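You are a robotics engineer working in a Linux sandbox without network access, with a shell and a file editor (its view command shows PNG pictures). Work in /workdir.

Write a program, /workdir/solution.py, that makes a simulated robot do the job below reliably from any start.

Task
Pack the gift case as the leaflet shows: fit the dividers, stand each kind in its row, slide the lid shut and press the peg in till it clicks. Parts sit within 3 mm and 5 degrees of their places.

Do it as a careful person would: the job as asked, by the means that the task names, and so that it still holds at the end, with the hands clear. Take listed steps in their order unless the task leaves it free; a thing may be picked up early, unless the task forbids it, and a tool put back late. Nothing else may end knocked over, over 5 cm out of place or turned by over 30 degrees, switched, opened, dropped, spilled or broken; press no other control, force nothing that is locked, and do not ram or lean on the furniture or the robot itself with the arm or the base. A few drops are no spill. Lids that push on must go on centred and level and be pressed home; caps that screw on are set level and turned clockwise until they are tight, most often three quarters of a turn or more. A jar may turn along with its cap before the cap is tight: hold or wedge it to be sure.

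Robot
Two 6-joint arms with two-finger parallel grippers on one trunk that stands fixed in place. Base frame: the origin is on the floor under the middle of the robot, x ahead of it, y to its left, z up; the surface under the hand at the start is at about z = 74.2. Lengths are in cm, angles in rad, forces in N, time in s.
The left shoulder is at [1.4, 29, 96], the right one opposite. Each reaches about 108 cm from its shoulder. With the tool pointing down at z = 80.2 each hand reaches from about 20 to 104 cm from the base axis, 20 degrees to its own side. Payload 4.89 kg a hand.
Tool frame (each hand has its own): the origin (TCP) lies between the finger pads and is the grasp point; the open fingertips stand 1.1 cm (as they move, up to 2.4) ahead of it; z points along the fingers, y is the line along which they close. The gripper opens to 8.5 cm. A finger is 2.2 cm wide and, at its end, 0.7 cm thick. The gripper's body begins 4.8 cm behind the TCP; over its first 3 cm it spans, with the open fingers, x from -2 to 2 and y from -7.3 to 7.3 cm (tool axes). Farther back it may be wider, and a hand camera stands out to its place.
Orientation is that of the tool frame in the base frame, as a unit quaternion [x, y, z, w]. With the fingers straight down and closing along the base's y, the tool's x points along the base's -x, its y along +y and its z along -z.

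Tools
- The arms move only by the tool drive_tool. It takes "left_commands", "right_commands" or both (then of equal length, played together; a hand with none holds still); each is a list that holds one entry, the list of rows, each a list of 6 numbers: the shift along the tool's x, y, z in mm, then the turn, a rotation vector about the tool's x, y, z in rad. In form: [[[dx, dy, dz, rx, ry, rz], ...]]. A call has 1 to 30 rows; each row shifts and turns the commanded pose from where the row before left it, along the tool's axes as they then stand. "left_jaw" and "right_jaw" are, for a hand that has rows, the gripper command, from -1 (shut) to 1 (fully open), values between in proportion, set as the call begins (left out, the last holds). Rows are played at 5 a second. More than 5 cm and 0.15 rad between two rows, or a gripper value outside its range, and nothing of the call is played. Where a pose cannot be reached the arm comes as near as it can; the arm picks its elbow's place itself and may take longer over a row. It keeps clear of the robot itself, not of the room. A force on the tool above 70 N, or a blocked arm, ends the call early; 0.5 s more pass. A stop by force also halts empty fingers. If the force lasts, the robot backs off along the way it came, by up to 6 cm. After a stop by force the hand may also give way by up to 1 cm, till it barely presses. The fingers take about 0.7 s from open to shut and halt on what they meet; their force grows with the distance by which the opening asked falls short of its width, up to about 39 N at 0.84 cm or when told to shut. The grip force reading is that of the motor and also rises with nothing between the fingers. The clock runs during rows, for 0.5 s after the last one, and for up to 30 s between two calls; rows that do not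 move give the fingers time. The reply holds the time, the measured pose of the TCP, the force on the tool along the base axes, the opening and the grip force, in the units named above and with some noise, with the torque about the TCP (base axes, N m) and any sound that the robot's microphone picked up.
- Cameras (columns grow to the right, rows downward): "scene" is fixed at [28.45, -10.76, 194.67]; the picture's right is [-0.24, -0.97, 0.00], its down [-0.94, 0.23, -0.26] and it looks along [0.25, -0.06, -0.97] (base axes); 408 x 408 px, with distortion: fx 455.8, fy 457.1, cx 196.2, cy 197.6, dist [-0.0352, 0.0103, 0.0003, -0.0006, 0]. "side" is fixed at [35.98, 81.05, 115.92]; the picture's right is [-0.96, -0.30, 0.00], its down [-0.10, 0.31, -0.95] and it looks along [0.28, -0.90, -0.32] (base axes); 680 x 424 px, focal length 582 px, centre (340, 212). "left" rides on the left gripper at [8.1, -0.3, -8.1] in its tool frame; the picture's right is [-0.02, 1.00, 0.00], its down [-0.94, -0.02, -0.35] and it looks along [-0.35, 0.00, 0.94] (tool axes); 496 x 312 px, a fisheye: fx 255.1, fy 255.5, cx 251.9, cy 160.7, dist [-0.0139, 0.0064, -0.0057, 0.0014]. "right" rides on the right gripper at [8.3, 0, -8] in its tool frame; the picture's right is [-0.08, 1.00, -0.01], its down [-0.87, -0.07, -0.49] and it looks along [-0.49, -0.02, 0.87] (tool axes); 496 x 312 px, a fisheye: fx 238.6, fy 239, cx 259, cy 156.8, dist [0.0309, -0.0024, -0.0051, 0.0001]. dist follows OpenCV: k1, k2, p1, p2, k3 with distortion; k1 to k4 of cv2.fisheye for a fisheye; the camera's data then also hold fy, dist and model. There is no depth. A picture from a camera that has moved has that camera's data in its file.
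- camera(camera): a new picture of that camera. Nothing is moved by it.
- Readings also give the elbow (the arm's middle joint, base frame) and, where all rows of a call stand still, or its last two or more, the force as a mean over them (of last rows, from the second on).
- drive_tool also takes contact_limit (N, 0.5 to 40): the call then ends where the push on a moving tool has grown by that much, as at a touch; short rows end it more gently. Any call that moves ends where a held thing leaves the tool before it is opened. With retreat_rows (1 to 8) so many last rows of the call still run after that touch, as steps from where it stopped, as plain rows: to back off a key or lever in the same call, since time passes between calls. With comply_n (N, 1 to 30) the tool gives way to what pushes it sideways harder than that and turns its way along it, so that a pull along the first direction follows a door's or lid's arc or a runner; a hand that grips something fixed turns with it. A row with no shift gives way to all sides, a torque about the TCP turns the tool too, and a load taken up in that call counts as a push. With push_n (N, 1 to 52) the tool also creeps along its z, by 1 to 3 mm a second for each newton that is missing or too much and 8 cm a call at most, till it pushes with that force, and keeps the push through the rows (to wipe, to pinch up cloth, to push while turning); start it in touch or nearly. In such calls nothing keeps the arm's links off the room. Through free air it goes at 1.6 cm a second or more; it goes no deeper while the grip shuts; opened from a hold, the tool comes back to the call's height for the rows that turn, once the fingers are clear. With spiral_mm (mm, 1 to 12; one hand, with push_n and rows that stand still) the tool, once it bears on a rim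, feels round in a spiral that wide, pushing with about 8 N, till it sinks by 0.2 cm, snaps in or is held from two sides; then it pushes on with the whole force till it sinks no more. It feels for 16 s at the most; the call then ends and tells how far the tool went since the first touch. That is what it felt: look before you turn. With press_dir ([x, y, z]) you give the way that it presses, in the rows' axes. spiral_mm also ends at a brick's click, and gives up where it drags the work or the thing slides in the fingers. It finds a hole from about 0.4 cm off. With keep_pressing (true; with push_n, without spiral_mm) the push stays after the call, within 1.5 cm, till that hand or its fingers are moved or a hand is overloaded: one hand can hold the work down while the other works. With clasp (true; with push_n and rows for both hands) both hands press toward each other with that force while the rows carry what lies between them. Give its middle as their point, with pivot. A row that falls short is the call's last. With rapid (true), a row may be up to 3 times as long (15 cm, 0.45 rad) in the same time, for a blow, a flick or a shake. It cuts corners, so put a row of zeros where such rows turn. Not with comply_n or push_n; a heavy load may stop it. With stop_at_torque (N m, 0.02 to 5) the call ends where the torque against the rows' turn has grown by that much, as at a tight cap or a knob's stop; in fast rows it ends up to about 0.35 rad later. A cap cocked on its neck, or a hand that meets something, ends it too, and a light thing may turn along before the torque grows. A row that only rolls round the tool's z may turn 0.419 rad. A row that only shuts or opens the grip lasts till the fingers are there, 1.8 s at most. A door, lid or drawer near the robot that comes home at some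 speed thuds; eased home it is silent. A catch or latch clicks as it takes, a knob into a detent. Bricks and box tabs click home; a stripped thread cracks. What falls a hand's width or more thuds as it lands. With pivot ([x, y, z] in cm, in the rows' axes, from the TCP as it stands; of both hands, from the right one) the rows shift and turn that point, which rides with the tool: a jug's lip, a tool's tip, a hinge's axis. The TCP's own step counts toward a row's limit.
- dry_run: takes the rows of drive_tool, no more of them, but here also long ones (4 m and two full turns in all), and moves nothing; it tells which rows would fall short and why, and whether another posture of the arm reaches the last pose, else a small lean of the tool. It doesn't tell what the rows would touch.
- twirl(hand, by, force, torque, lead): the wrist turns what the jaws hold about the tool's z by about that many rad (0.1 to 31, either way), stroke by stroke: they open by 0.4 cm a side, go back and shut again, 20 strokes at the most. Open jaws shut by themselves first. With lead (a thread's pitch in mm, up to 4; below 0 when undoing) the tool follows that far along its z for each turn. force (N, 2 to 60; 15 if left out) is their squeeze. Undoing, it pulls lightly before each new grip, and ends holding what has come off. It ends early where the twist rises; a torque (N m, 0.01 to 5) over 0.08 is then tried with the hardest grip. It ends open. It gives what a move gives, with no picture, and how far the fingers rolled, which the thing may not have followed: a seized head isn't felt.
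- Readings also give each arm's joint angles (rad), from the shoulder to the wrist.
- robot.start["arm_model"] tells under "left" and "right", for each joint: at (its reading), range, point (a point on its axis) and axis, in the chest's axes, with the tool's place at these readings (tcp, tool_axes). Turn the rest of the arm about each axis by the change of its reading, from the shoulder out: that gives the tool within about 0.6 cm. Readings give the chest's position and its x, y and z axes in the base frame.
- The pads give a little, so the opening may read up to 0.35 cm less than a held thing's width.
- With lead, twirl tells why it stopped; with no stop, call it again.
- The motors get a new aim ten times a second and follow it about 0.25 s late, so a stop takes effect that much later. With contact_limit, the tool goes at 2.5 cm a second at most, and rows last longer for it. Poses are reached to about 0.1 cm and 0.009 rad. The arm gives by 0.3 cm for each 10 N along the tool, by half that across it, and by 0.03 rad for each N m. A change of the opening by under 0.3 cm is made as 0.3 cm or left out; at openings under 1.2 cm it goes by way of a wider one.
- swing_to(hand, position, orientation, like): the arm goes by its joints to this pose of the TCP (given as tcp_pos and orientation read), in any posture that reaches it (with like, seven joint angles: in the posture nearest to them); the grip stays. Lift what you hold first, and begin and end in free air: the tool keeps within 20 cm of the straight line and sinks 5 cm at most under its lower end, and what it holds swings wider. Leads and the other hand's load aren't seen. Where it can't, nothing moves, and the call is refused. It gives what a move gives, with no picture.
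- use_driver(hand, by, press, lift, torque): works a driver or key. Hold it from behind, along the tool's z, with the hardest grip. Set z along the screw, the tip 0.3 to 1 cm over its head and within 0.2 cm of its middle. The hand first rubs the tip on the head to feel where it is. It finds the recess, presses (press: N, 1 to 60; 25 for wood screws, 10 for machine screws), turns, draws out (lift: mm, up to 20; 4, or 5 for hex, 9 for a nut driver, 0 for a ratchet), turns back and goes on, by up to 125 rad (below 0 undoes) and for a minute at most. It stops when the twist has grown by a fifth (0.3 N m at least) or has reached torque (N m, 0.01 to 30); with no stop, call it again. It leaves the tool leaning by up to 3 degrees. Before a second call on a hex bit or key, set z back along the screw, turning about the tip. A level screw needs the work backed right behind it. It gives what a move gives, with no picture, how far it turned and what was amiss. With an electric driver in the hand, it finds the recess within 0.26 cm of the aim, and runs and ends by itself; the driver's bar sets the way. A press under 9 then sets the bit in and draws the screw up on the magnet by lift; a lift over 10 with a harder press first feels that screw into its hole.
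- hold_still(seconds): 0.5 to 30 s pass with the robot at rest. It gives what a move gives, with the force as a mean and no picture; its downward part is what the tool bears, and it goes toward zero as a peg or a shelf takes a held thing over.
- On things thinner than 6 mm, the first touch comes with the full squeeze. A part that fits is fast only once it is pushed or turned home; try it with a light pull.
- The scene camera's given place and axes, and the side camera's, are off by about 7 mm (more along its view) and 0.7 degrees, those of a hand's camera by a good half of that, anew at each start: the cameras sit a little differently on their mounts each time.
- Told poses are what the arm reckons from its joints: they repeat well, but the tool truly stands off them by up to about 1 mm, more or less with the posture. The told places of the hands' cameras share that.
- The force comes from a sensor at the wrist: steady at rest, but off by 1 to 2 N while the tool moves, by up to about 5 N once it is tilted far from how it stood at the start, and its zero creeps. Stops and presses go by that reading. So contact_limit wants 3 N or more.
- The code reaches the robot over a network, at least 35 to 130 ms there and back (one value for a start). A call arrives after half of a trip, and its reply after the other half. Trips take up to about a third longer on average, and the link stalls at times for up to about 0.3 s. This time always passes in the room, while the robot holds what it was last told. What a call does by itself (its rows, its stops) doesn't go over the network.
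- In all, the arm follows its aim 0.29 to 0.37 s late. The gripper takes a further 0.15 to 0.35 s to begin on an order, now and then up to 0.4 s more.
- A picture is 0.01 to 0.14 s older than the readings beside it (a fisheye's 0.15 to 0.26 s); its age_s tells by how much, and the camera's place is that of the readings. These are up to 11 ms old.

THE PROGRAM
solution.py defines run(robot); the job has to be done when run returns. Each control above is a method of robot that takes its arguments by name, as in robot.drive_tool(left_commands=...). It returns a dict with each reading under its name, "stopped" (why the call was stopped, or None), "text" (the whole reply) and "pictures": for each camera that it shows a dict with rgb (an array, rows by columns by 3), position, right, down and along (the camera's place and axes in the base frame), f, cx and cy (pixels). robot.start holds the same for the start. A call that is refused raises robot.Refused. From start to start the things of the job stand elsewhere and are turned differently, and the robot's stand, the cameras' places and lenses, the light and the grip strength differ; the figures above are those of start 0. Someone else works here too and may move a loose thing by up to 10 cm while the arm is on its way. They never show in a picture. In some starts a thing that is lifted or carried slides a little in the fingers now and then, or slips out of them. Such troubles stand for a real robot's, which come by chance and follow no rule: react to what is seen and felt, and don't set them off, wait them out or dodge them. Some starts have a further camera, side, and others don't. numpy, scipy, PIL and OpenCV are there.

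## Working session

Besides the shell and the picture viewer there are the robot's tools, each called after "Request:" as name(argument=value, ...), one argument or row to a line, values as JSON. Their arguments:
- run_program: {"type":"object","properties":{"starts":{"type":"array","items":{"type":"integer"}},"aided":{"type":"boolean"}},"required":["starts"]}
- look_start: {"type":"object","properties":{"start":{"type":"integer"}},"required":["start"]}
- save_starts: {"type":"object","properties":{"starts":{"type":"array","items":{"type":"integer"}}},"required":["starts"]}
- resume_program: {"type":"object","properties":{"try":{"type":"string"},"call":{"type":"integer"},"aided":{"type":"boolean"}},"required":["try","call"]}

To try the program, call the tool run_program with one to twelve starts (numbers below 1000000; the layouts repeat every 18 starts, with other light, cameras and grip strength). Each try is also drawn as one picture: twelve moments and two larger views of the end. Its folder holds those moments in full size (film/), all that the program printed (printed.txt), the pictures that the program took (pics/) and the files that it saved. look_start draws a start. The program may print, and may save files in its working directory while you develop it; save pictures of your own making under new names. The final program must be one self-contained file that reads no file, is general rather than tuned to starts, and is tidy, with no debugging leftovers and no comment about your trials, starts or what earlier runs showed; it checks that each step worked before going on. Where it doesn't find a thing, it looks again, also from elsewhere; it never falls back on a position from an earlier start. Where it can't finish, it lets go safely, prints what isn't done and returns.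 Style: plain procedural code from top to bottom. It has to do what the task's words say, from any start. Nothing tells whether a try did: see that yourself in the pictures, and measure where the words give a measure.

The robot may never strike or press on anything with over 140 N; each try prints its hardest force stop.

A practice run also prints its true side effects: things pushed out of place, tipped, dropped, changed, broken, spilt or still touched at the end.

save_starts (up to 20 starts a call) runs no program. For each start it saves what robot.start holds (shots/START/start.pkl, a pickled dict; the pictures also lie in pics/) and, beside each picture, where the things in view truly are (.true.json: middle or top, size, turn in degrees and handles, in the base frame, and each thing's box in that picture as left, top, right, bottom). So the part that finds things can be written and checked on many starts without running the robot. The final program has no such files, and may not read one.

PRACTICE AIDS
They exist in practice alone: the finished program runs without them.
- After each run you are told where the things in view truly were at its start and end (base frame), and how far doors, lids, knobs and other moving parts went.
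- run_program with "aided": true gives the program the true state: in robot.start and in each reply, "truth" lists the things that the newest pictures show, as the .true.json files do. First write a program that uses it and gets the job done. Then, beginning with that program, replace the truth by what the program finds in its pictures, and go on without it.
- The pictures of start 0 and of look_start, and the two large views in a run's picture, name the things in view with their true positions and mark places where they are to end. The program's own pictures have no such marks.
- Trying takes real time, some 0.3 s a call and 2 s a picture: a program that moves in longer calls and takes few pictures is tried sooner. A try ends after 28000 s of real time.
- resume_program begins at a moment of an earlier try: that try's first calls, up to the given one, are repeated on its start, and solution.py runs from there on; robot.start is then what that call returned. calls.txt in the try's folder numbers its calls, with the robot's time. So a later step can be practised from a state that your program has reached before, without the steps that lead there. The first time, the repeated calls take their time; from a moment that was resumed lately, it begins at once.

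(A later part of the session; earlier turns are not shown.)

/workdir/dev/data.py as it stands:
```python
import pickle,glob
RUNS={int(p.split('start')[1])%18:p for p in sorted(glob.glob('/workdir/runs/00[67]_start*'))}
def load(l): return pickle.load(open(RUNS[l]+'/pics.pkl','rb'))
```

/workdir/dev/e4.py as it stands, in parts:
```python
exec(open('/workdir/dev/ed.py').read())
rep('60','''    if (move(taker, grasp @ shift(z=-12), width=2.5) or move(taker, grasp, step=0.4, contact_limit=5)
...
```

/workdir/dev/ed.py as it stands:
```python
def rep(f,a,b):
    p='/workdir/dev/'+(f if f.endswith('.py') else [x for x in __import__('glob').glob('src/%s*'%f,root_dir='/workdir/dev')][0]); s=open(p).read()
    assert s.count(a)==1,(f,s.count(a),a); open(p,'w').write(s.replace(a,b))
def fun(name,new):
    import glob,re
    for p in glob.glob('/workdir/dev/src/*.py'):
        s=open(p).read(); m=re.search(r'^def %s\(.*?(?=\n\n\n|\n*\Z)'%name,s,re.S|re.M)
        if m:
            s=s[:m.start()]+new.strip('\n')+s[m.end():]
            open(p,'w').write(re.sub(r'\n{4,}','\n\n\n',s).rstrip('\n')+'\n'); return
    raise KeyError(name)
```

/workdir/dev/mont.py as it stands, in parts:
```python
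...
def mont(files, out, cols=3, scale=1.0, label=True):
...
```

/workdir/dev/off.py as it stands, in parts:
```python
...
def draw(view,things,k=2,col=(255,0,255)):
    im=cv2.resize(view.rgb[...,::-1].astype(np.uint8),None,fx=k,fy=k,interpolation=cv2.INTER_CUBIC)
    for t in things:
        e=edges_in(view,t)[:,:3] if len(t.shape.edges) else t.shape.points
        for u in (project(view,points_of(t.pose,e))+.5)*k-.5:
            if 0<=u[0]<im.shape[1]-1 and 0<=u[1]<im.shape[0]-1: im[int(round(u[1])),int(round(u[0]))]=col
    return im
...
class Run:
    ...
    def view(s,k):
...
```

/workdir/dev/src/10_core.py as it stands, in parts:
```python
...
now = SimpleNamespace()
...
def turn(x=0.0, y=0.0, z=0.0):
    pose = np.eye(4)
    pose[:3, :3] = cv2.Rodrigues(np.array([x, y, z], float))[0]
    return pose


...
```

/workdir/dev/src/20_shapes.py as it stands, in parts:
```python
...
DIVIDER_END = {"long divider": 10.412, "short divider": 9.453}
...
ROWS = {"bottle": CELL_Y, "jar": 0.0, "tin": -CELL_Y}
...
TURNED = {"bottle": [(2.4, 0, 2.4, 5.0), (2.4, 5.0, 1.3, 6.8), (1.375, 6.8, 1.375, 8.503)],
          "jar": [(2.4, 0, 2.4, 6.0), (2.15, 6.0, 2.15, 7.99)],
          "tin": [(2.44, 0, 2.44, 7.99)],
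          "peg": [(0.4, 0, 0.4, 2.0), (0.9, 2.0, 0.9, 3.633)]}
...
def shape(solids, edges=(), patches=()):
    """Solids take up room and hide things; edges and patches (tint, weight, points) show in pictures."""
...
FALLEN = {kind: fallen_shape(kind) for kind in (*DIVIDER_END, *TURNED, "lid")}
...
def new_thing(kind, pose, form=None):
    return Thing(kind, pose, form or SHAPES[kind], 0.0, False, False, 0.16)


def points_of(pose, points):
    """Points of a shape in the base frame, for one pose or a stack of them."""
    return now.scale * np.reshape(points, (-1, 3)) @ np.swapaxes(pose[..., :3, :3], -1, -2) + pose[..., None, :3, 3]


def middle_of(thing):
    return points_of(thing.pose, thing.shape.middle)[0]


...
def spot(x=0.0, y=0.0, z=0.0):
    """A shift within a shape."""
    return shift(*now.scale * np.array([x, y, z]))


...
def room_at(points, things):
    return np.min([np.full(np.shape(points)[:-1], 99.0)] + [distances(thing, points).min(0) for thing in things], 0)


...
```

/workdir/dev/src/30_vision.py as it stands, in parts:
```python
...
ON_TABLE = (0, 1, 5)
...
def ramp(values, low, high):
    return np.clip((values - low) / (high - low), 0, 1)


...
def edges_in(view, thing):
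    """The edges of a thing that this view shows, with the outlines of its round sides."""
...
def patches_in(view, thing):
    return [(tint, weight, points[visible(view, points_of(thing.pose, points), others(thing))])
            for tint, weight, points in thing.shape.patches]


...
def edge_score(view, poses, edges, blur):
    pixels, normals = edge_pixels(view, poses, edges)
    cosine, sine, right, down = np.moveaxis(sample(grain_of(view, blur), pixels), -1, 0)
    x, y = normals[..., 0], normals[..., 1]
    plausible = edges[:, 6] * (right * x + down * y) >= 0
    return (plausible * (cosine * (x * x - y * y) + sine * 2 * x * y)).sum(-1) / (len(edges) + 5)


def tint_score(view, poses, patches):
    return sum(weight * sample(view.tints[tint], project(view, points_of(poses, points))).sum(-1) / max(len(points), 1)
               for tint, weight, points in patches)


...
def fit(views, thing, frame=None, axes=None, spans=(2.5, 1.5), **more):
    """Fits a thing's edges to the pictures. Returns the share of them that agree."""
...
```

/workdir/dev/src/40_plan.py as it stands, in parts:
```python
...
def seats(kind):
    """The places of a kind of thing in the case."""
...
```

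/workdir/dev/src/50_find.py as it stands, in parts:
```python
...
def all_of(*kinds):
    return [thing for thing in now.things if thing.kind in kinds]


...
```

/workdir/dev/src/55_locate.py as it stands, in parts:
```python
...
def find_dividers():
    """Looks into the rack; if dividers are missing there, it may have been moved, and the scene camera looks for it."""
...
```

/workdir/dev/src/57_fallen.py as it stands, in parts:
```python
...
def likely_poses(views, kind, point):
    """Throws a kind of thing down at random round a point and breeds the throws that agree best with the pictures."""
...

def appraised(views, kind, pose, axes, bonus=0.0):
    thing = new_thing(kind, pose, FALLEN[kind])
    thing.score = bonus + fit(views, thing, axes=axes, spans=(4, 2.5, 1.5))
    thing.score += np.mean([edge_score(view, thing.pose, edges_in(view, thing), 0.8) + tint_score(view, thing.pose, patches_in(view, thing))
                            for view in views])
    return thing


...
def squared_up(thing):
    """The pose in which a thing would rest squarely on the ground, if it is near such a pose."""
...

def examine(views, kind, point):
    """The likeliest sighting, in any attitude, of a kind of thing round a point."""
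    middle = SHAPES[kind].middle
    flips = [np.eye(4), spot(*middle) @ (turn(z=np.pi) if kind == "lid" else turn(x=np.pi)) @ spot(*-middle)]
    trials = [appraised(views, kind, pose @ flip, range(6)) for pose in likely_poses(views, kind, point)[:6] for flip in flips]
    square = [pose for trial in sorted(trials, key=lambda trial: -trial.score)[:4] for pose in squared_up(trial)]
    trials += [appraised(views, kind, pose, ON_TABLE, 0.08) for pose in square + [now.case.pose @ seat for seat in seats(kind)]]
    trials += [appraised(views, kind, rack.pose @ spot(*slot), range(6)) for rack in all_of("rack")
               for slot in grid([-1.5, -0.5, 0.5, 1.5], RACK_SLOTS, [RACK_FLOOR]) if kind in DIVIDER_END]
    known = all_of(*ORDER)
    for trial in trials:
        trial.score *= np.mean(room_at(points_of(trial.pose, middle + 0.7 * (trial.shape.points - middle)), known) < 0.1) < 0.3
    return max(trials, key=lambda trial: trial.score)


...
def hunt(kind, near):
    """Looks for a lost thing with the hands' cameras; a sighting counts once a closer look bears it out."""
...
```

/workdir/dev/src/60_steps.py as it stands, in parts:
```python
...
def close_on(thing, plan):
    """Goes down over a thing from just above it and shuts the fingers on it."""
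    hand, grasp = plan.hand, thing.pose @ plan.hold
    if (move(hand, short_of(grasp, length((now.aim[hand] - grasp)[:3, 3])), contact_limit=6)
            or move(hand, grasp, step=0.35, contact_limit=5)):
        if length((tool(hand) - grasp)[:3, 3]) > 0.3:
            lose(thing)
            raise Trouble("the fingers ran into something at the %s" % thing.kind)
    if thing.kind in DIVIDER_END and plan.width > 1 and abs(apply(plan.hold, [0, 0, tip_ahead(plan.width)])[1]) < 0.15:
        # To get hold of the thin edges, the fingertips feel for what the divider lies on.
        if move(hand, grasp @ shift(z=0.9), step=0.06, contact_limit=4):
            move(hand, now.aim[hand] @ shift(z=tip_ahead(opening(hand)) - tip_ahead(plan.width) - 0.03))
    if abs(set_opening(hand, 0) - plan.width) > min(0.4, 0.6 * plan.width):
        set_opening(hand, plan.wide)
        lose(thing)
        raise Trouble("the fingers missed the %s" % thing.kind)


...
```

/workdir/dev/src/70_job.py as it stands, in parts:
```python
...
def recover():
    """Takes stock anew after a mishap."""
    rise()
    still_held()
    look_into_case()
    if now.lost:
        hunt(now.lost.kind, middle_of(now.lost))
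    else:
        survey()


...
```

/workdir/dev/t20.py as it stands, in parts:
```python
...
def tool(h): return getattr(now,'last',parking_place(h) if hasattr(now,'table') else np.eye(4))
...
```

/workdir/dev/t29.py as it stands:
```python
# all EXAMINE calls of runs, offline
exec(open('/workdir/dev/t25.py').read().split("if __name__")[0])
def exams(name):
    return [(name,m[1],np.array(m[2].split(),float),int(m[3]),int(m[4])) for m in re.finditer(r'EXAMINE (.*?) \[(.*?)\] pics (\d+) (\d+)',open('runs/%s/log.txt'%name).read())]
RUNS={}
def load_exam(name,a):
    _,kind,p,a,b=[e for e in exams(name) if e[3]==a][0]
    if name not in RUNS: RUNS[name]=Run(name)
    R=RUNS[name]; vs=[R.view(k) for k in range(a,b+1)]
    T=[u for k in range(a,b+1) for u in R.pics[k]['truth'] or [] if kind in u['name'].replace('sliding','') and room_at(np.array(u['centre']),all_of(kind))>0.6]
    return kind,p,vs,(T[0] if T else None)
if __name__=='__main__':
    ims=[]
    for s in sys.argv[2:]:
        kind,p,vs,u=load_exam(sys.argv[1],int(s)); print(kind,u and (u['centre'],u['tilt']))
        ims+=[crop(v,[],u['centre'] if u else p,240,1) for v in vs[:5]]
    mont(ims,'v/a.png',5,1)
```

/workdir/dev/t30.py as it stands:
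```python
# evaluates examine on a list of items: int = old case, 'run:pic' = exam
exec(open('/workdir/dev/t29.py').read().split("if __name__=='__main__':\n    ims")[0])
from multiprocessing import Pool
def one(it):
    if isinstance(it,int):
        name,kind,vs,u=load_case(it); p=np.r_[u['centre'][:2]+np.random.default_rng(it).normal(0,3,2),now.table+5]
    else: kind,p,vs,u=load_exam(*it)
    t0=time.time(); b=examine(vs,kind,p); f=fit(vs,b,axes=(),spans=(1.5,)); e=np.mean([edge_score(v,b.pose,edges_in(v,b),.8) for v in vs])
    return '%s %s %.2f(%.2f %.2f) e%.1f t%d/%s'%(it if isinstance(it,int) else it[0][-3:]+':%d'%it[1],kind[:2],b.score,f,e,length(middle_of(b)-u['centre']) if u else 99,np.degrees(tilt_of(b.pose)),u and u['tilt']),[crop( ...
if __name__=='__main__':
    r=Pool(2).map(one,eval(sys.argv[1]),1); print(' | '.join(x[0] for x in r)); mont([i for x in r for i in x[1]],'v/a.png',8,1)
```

View /workdir/v/a.png

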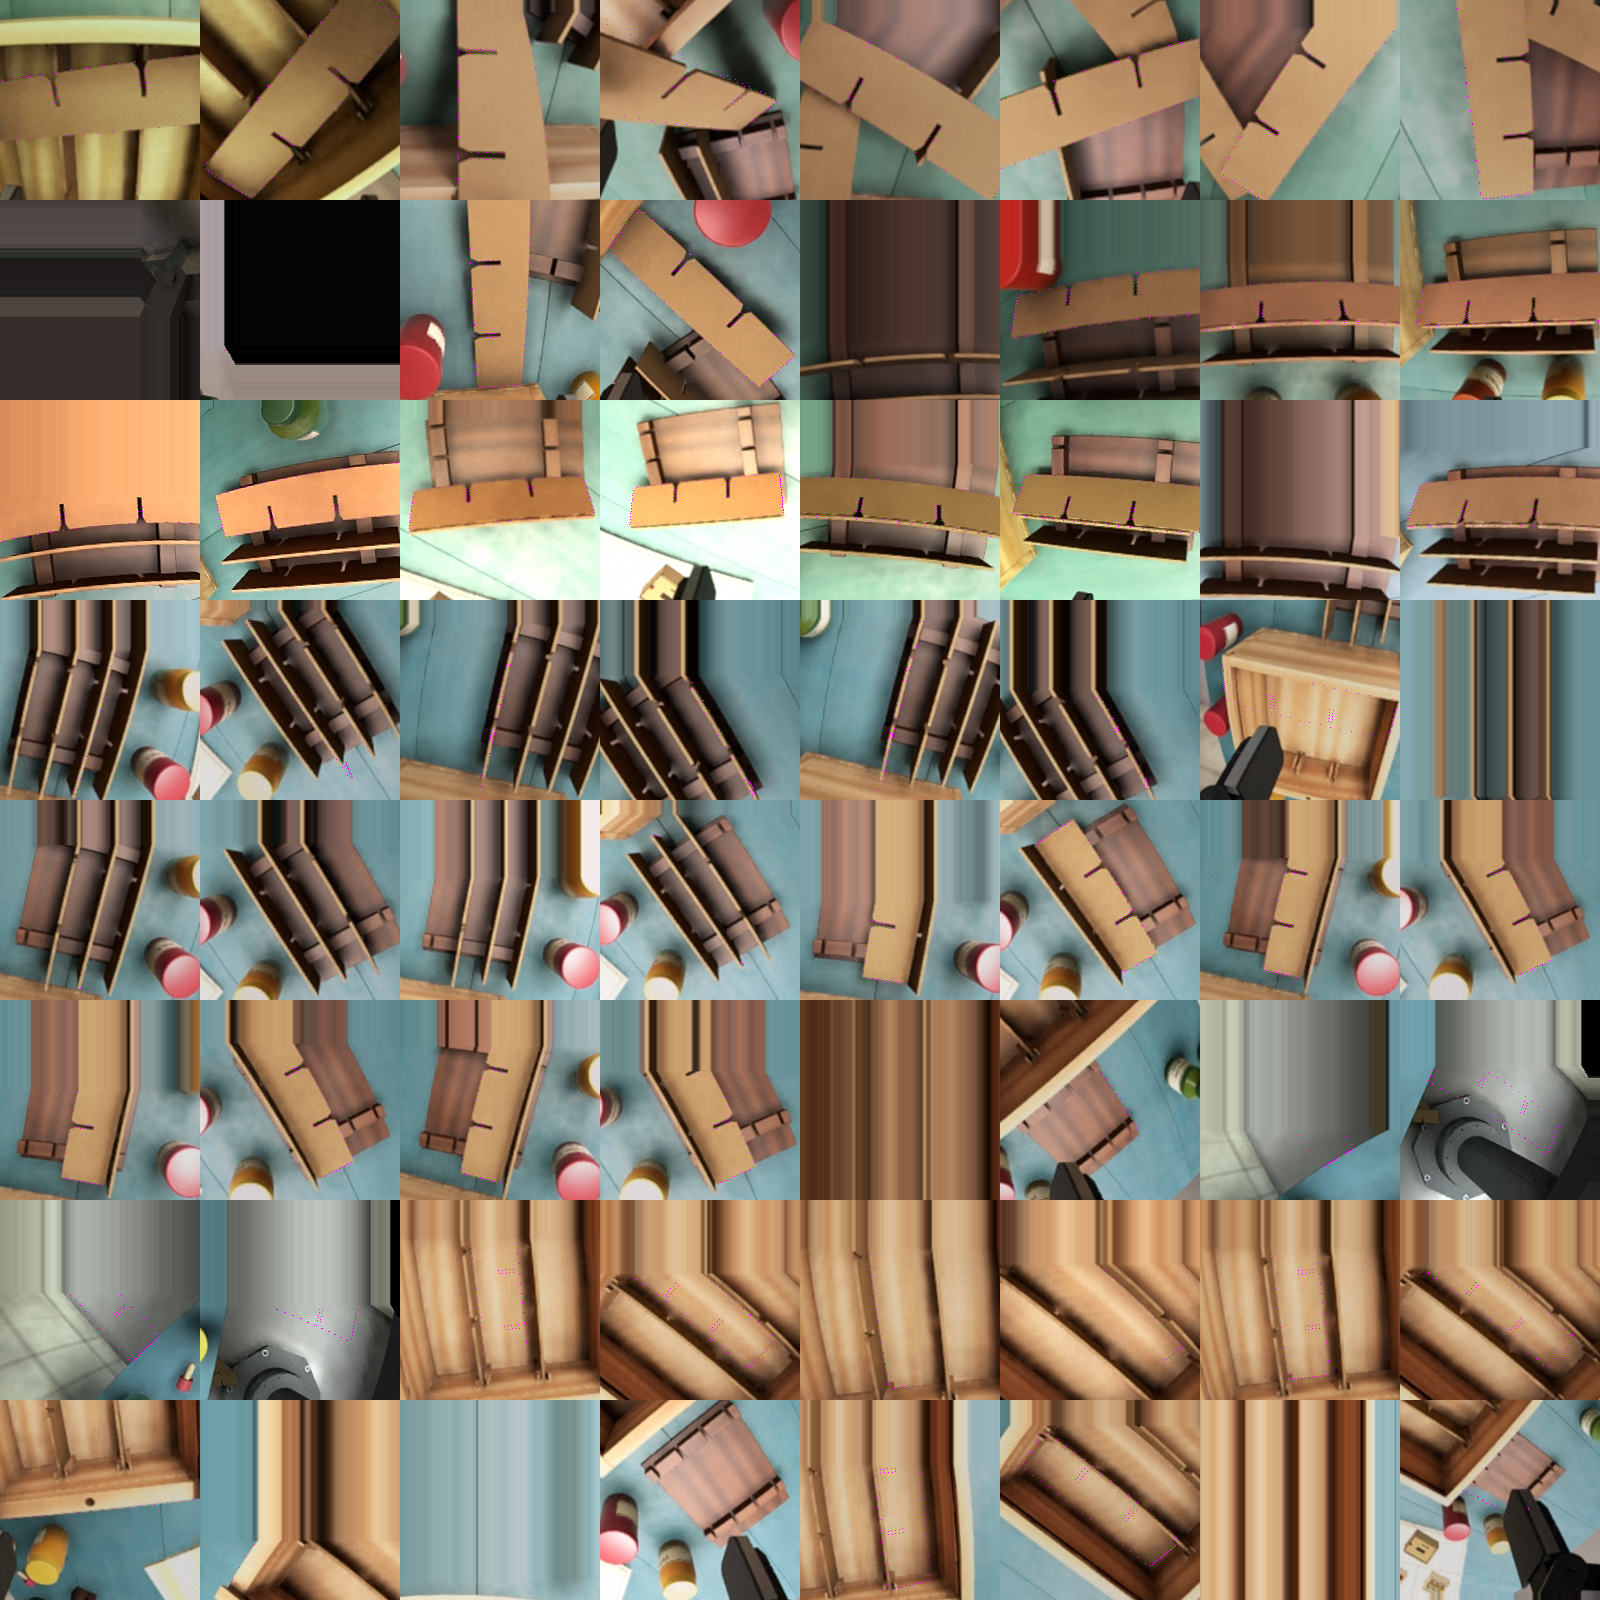

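```bash
cd /workdir && python3 - <<'E'
exec(open('/workdir/dev/ed.py').read())
fun('appraised','''
def appraised(views, thing, axes, bonus=0.0):
    """Fits a thing to the pictures and scores it; a pose that is mostly hidden, or taken by a known thing, counts little."""
    form, share = thing.shape, fit(views, thing, axes=axes, spans=(4, 2.5, 1.5))
    shown = [(view, edges_in(view, thing), patches_in(view, thing) if form is FALLEN[thing.kind] else []) for view in views]
    looks = np.mean([edge_score(view, thing.pose, edges, 0.8) + tint_score(view, thing.pose, patches) for view, edges, patches in shown])
    in_sight = np.mean([len(edges) for _, edges, _ in shown]) / len(form.edges)
    core = points_of(thing.pose, form.middle + 0.7 * (form.points - form.middle))
    taken = (room_at(core, all_of("case", "lid", *TURNED)) < -0.15) | (room_at(core, all_of(*DIVIDER_END)) < 0.15)
    thing.score = (bonus + share + looks) * ramp(in_sight, 0, 0.27) * (taken.mean() < 0.3)
    return thing
''')
fun('examine','''
def examine(views, kind, point):
    """The likeliest sighting, in any attitude, of a kind of thing round a point."""
    form = FALLEN[kind]
    flips = [np.eye(4), spot(*form.middle) @ (turn(z=np.pi) if kind == "lid" else turn(x=np.pi)) @ spot(*-form.middle)]
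    trials = [appraised(views, new_thing(kind, pose @ flip, form), range(6))
              for pose in likely_poses(views, kind, point)[:6] for flip in flips]
    trials += [appraised(views, new_thing(kind, pose, form), ON_TABLE, 0.08)
               for trial in sorted(trials, key=lambda trial: -trial.score)[:4] for pose in squared_up(trial)]
    trials += [appraised(views, new_thing(kind, now.case.pose @ seat, None if kind in DIVIDER_END else form), ON_TABLE, 0.08)
               for seat in seats(kind)]
    return max(trials, key=lambda trial: trial.score)
''')
rep('70','''    if now.lost:
        hunt(now.lost.kind, middle_of(now.lost))
''','''    if now.lost and now.lost.kind in DIVIDER_END:
        find_dividers()
        if len(all_of(*DIVIDER_END)) == 4:
            now.lost = None
    if now.lost:
        hunt(now.lost.kind, middle_of(now.lost))
''')
rep('60','> min(0.4, 0.6 * plan.width):','> (0.18 if thing.kind in DIVIDER_END else 0.4):')
E
time python3 dev/t30.py "[0,5,14,16,19,25,29,32,35,36,38]+[('020_start271',k) for k in (97,102,225,308,353,333)]+[(e[0],e[3]) for e in exams('020_start271') if e[3]>420][::7]"; tail -22 runs/020_start270/log.txt | grep -v survey | cut -c1-150 | head -12;  grep -B6 -m1 "can't be measured" runs/020_start270/log.txt | cut -c1-150
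```

```text
0 ti 1.93(0.68 0.65) e0.1 t0/0 | 5 bo 1.37(0.56 0.46) e0.1 t90/90 | 14 ja 1.90(0.67 0.65) e0.1 t0/0 | 16 ja 1.73(0.69 0.66) e0.2 t0/0 | 19 pe 1.21(0.50 0.31) e1.7 t21/180 | 25 lo 1.24(0.64 0.52) e0.1 t0/0 | 29 bo 1.54(0.53 0.56) e0.0 t0/0 | 32 bo 1.23(0.48 0.55) e0.1 t0/0 | 35 ja 1.79(0.55 0.65) e0.1 t0/0 | 36 ti 1.41(0.56 0.61) e0.1 t89/90 | 38 pe 1.70(0.67 0.44) e0.1 t90/95 | 271:97 lo 0.38(0.21 0.08) e21.4 t0/0 | 271:102 lo 0.44(0.40 0.13) e22.4 t91/0 | 271:225 sh 0.56(0.35 0.31) e85.5 t90/88 | 271:308 sh 0.83(0.43 0.41) e82.5 t90/90 | 271:353 sh 0.87(0.82 0.62) e81.8 t76/90 | 271:333 sh 0.92(0.51 0.46) e82.2 t90/90 | 271:421 sh 0.86(0.63 0.30) e104.2 t32/90 | 271:456 sh 1.02(0.55 0.54) e90.6 t92/90 | 271:491 sh 0.82(0.45 0.42) e81.9 t90/90 | 271:529 sh 0.39(0.24 0.18) e98.9 t145/90 | 271:564 sh 0.81(0.42 0.42) e83.5 t90/90 | 271:599 sh 1.08(0.63 0.48) e90.6 t90/90 | 271:639 sh 0.30(0.26 0.22) e91.1 t80/90 | 271:674 sh 0.45(0.32 0.24) e103.9 t120/90
2534.9   case left pic 297 0.00 err [-0.04  0.06 -0.04] yaw -0.3 tilt 0.0/0
2534.9   case left pic 297 0.00 err [-0.04  0.06 -0.04] yaw -0.3 tilt 0.0/0
2545.9   case left pic 299 0.00 err [-0.04  0.06 -0.04] yaw -0.3 tilt 0.0/0
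2545.9   case left pic 299 0.00 err [-0.04  0.06 -0.04] yaw -0.3 tilt 0.0/0
2557.8   case left pic 301 0.00 err [-0.04  0.06 -0.04] yaw -0.3 tilt 0.0/0
2557.8   case left pic 301 0.00 err [-0.04  0.06 -0.04] yaw -0.3 tilt 0.0/0
2564.2 !! TROUBLE the case can't be measured (pic 302)
2569.9   case left pic 303 0.00 err [-0.04  0.06 -0.04] yaw -0.3 tilt 0.0/0
2569.9   case left pic 303 0.00 err [-0.04  0.06 -0.04] yaw -0.3 tilt 0.0/0
2580.9   case left pic 305 0.00 err [-0.04  0.06 -0.04] yaw -0.3 tilt 0.0/0
2580.9   case left pic 305 0.00 err [-0.04  0.06 -0.04] yaw -0.3 tilt 0.0/0
2592.8   case left pic 307 0.00 err [-0.04  0.06 -0.04] yaw -0.3 tilt 0.0/0
2465.2   case left pic 285 0.00 err [-0.04  0.06 -0.04] yaw -0.4 tilt 0.0/0
2465.2   case left pic 285 0.00 err [-0.04  0.06 -0.04] yaw -0.4 tilt 0.0/0
2476.1   case left pic 287 0.00 err [-0.04  0.06 -0.04] yaw -0.3 tilt 0.0/0
2476.1   case left pic 287 0.00 err [-0.04  0.06 -0.04] yaw -0.3 tilt 0.0/0
2488.2   case left pic 289 0.00 err [-0.04  0.06 -0.04] yaw -0.3 tilt 0.0/0
2488.2   case left pic 289 0.00 err [-0.04  0.06 -0.04] yaw -0.3 tilt 0.0/0
2494.4 !! TROUBLE the case can't be measured (pic 290)
real	3m10.704s
user	5m33.578s
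sys	0m33.319s
```

```bash
cd /workdir && cat > /tmp/a.py <<'E'
exec(open('/workdir/dev/off.py').read())
R=Run('020_start270'); v=R.view(285)
print([(t.kind[:4],t.pose[:3,3].round(),round(t.shape.size)) for t in now.things if t.kind not in ROWS], tool('left')[:3,3], tool('right')[:3,3])
mont([draw(v,[],1)],'v/a.png',1,1)
E
python3 /tmp/a.py; grep -B12 -m1 "pic 285" runs/020_start270/log.txt | cut -c1-200
```

```text
[('case', array([ 69., -19.,  74.]), 17), ('rack', array([78., 11., 74.]), 12), ('shor', array([79., 10., 75.]), 10), ('long', array([76., 12., 75.]), 11), ('shor', array([82.,  8., 75.]), 10), ('lid', array([ 71., -59.,  74.]), 15), ('leaf', array([95., -5., 74.]), 33), ('bloc', array([ 51., -49.,  74.]), 3), ('peg', array([ 62., -37.,  75.]), 2), ('clut', array([ 95., -76.,  74.]), 10)] [ 40.21 -52.71  92.71] [ 34.05 -36.04 114.32]
2092.5   EXAMINE long divider [ 80.   -60.    78.19] pics 245 249 score 0.64 at [-0.5  -2.92  3.49] err [ -6.81 -27.76   0.19] yaw -54.3 tilt 0.0/0
2133.8   EXAMINE long divider [ 80.   -45.    78.19] pics 250 254 score 0.95 at [-2.4  31.42 -1.32] err [ -1.55 -61.74  -4.62] yaw -67.8 tilt 28.6/0
2172.8   EXAMINE long divider [ 65.   -75.    78.19] pics 255 256 score 1.11 at [-9.85 71.48  1.09] err [   9.8  -100.88   -2.21] yaw -82.1 tilt 63.2/0
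2212.6   EXAMINE long divider [ 65.   -30.    78.19] pics 257 261 score 1.19 at [ 0.34 -6.37 15.14] err [ -7.98 -24.41  11.84] yaw -6.0 tilt 112.4/0
2255.4   EXAMINE long divider [ 68.02 -12.81  89.34] pics 262 266 score 1.14 at [  4.93 -10.68   9.01] err [-12.97 -20.57   5.7 ] yaw -53.2 tilt 172.9/0
2311.1   EXAMINE long divider [ 50.   -75.    78.19] pics 267 272 score 1.20 at [34.54 69.71 -8.4 ] err [ -34.55 -103.48  -11.71] yaw -71.1 tilt 50.0/0
2368.6   EXAMINE long divider [ 50.   -30.    78.19] pics 273 277 score 1.32 at [10.47 -0.48 12.14] err [-17.49 -31.27   8.83] yaw -38.9 tilt 59.6/0
2427.6   EXAMINE long divider [ 58.51 -19.67  86.33] pics 278 282 score 1.73 at [  8.79 -27.96  -6.96] err [-15.41  -5.55 -10.26] yaw 4.7 tilt 61.8/0
2447.0 survey pic 283 case(69,-19|1.0) rack(78,11|2.4) shor(79,10|2.8) long(76,12|2.8) shor(82,8|2.7) long(55,7|1.7) lid(71,-59|4.1) leaf(95,-5|3.5) jar(62,-1|3.3) jar(48,-26|3.3) tin(62,12|3.3) jar(4
2447.0 FETCH long divider [55.36  6.89]
2460.0   locate long divider left pic 284 False 0 err [-15.41  -5.55   6.94] yaw 4.7 tilt 61.8/0
2460.0 !! TROUBLE the long divider is not where it was (pic 284)
2465.2   case left pic 285 0.00 err [-0.04  0.06 -0.04] yaw -0.4 tilt 0.0/0
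```

```bash
cd /workdir; wc -l dev/src/*; cat dev/build.sh; ls runs | tail -30
```

```text
  213 dev/src/10_core.py
  237 dev/src/20_shapes.py
  279 dev/src/30_vision.py
  331 dev/src/40_plan.py
  152 dev/src/50_find.py
  102 dev/src/55_locate.py
  131 dev/src/57_fallen.py
  371 dev/src/60_steps.py
  191 dev/src/70_job.py
 2007 total
#!/bin/bash
# build.sh [final | extra files...]
cd /workdir
if [ "$1" = final ]; then cat dev/src/*.py > solution.py; else cat dev/src/*.py "$@" dev/debug.py > solution.py; fi
python3 -m py_compile solution.py && wc -l solution.py
017_start21
017_start22
017_start24
017_start25
017_start28
017_start32
018_start216
018_start217
018_start219
018_start220
018_start222
018_start223
018_start224
018_start226
018_start227
018_start229
018_start230
018_start232
019_start234
019_start235
019_start236
019_start237
019_start238
019_start240
019_start242
019_start245
019_start248
019_start251
020_start270
020_start271
```

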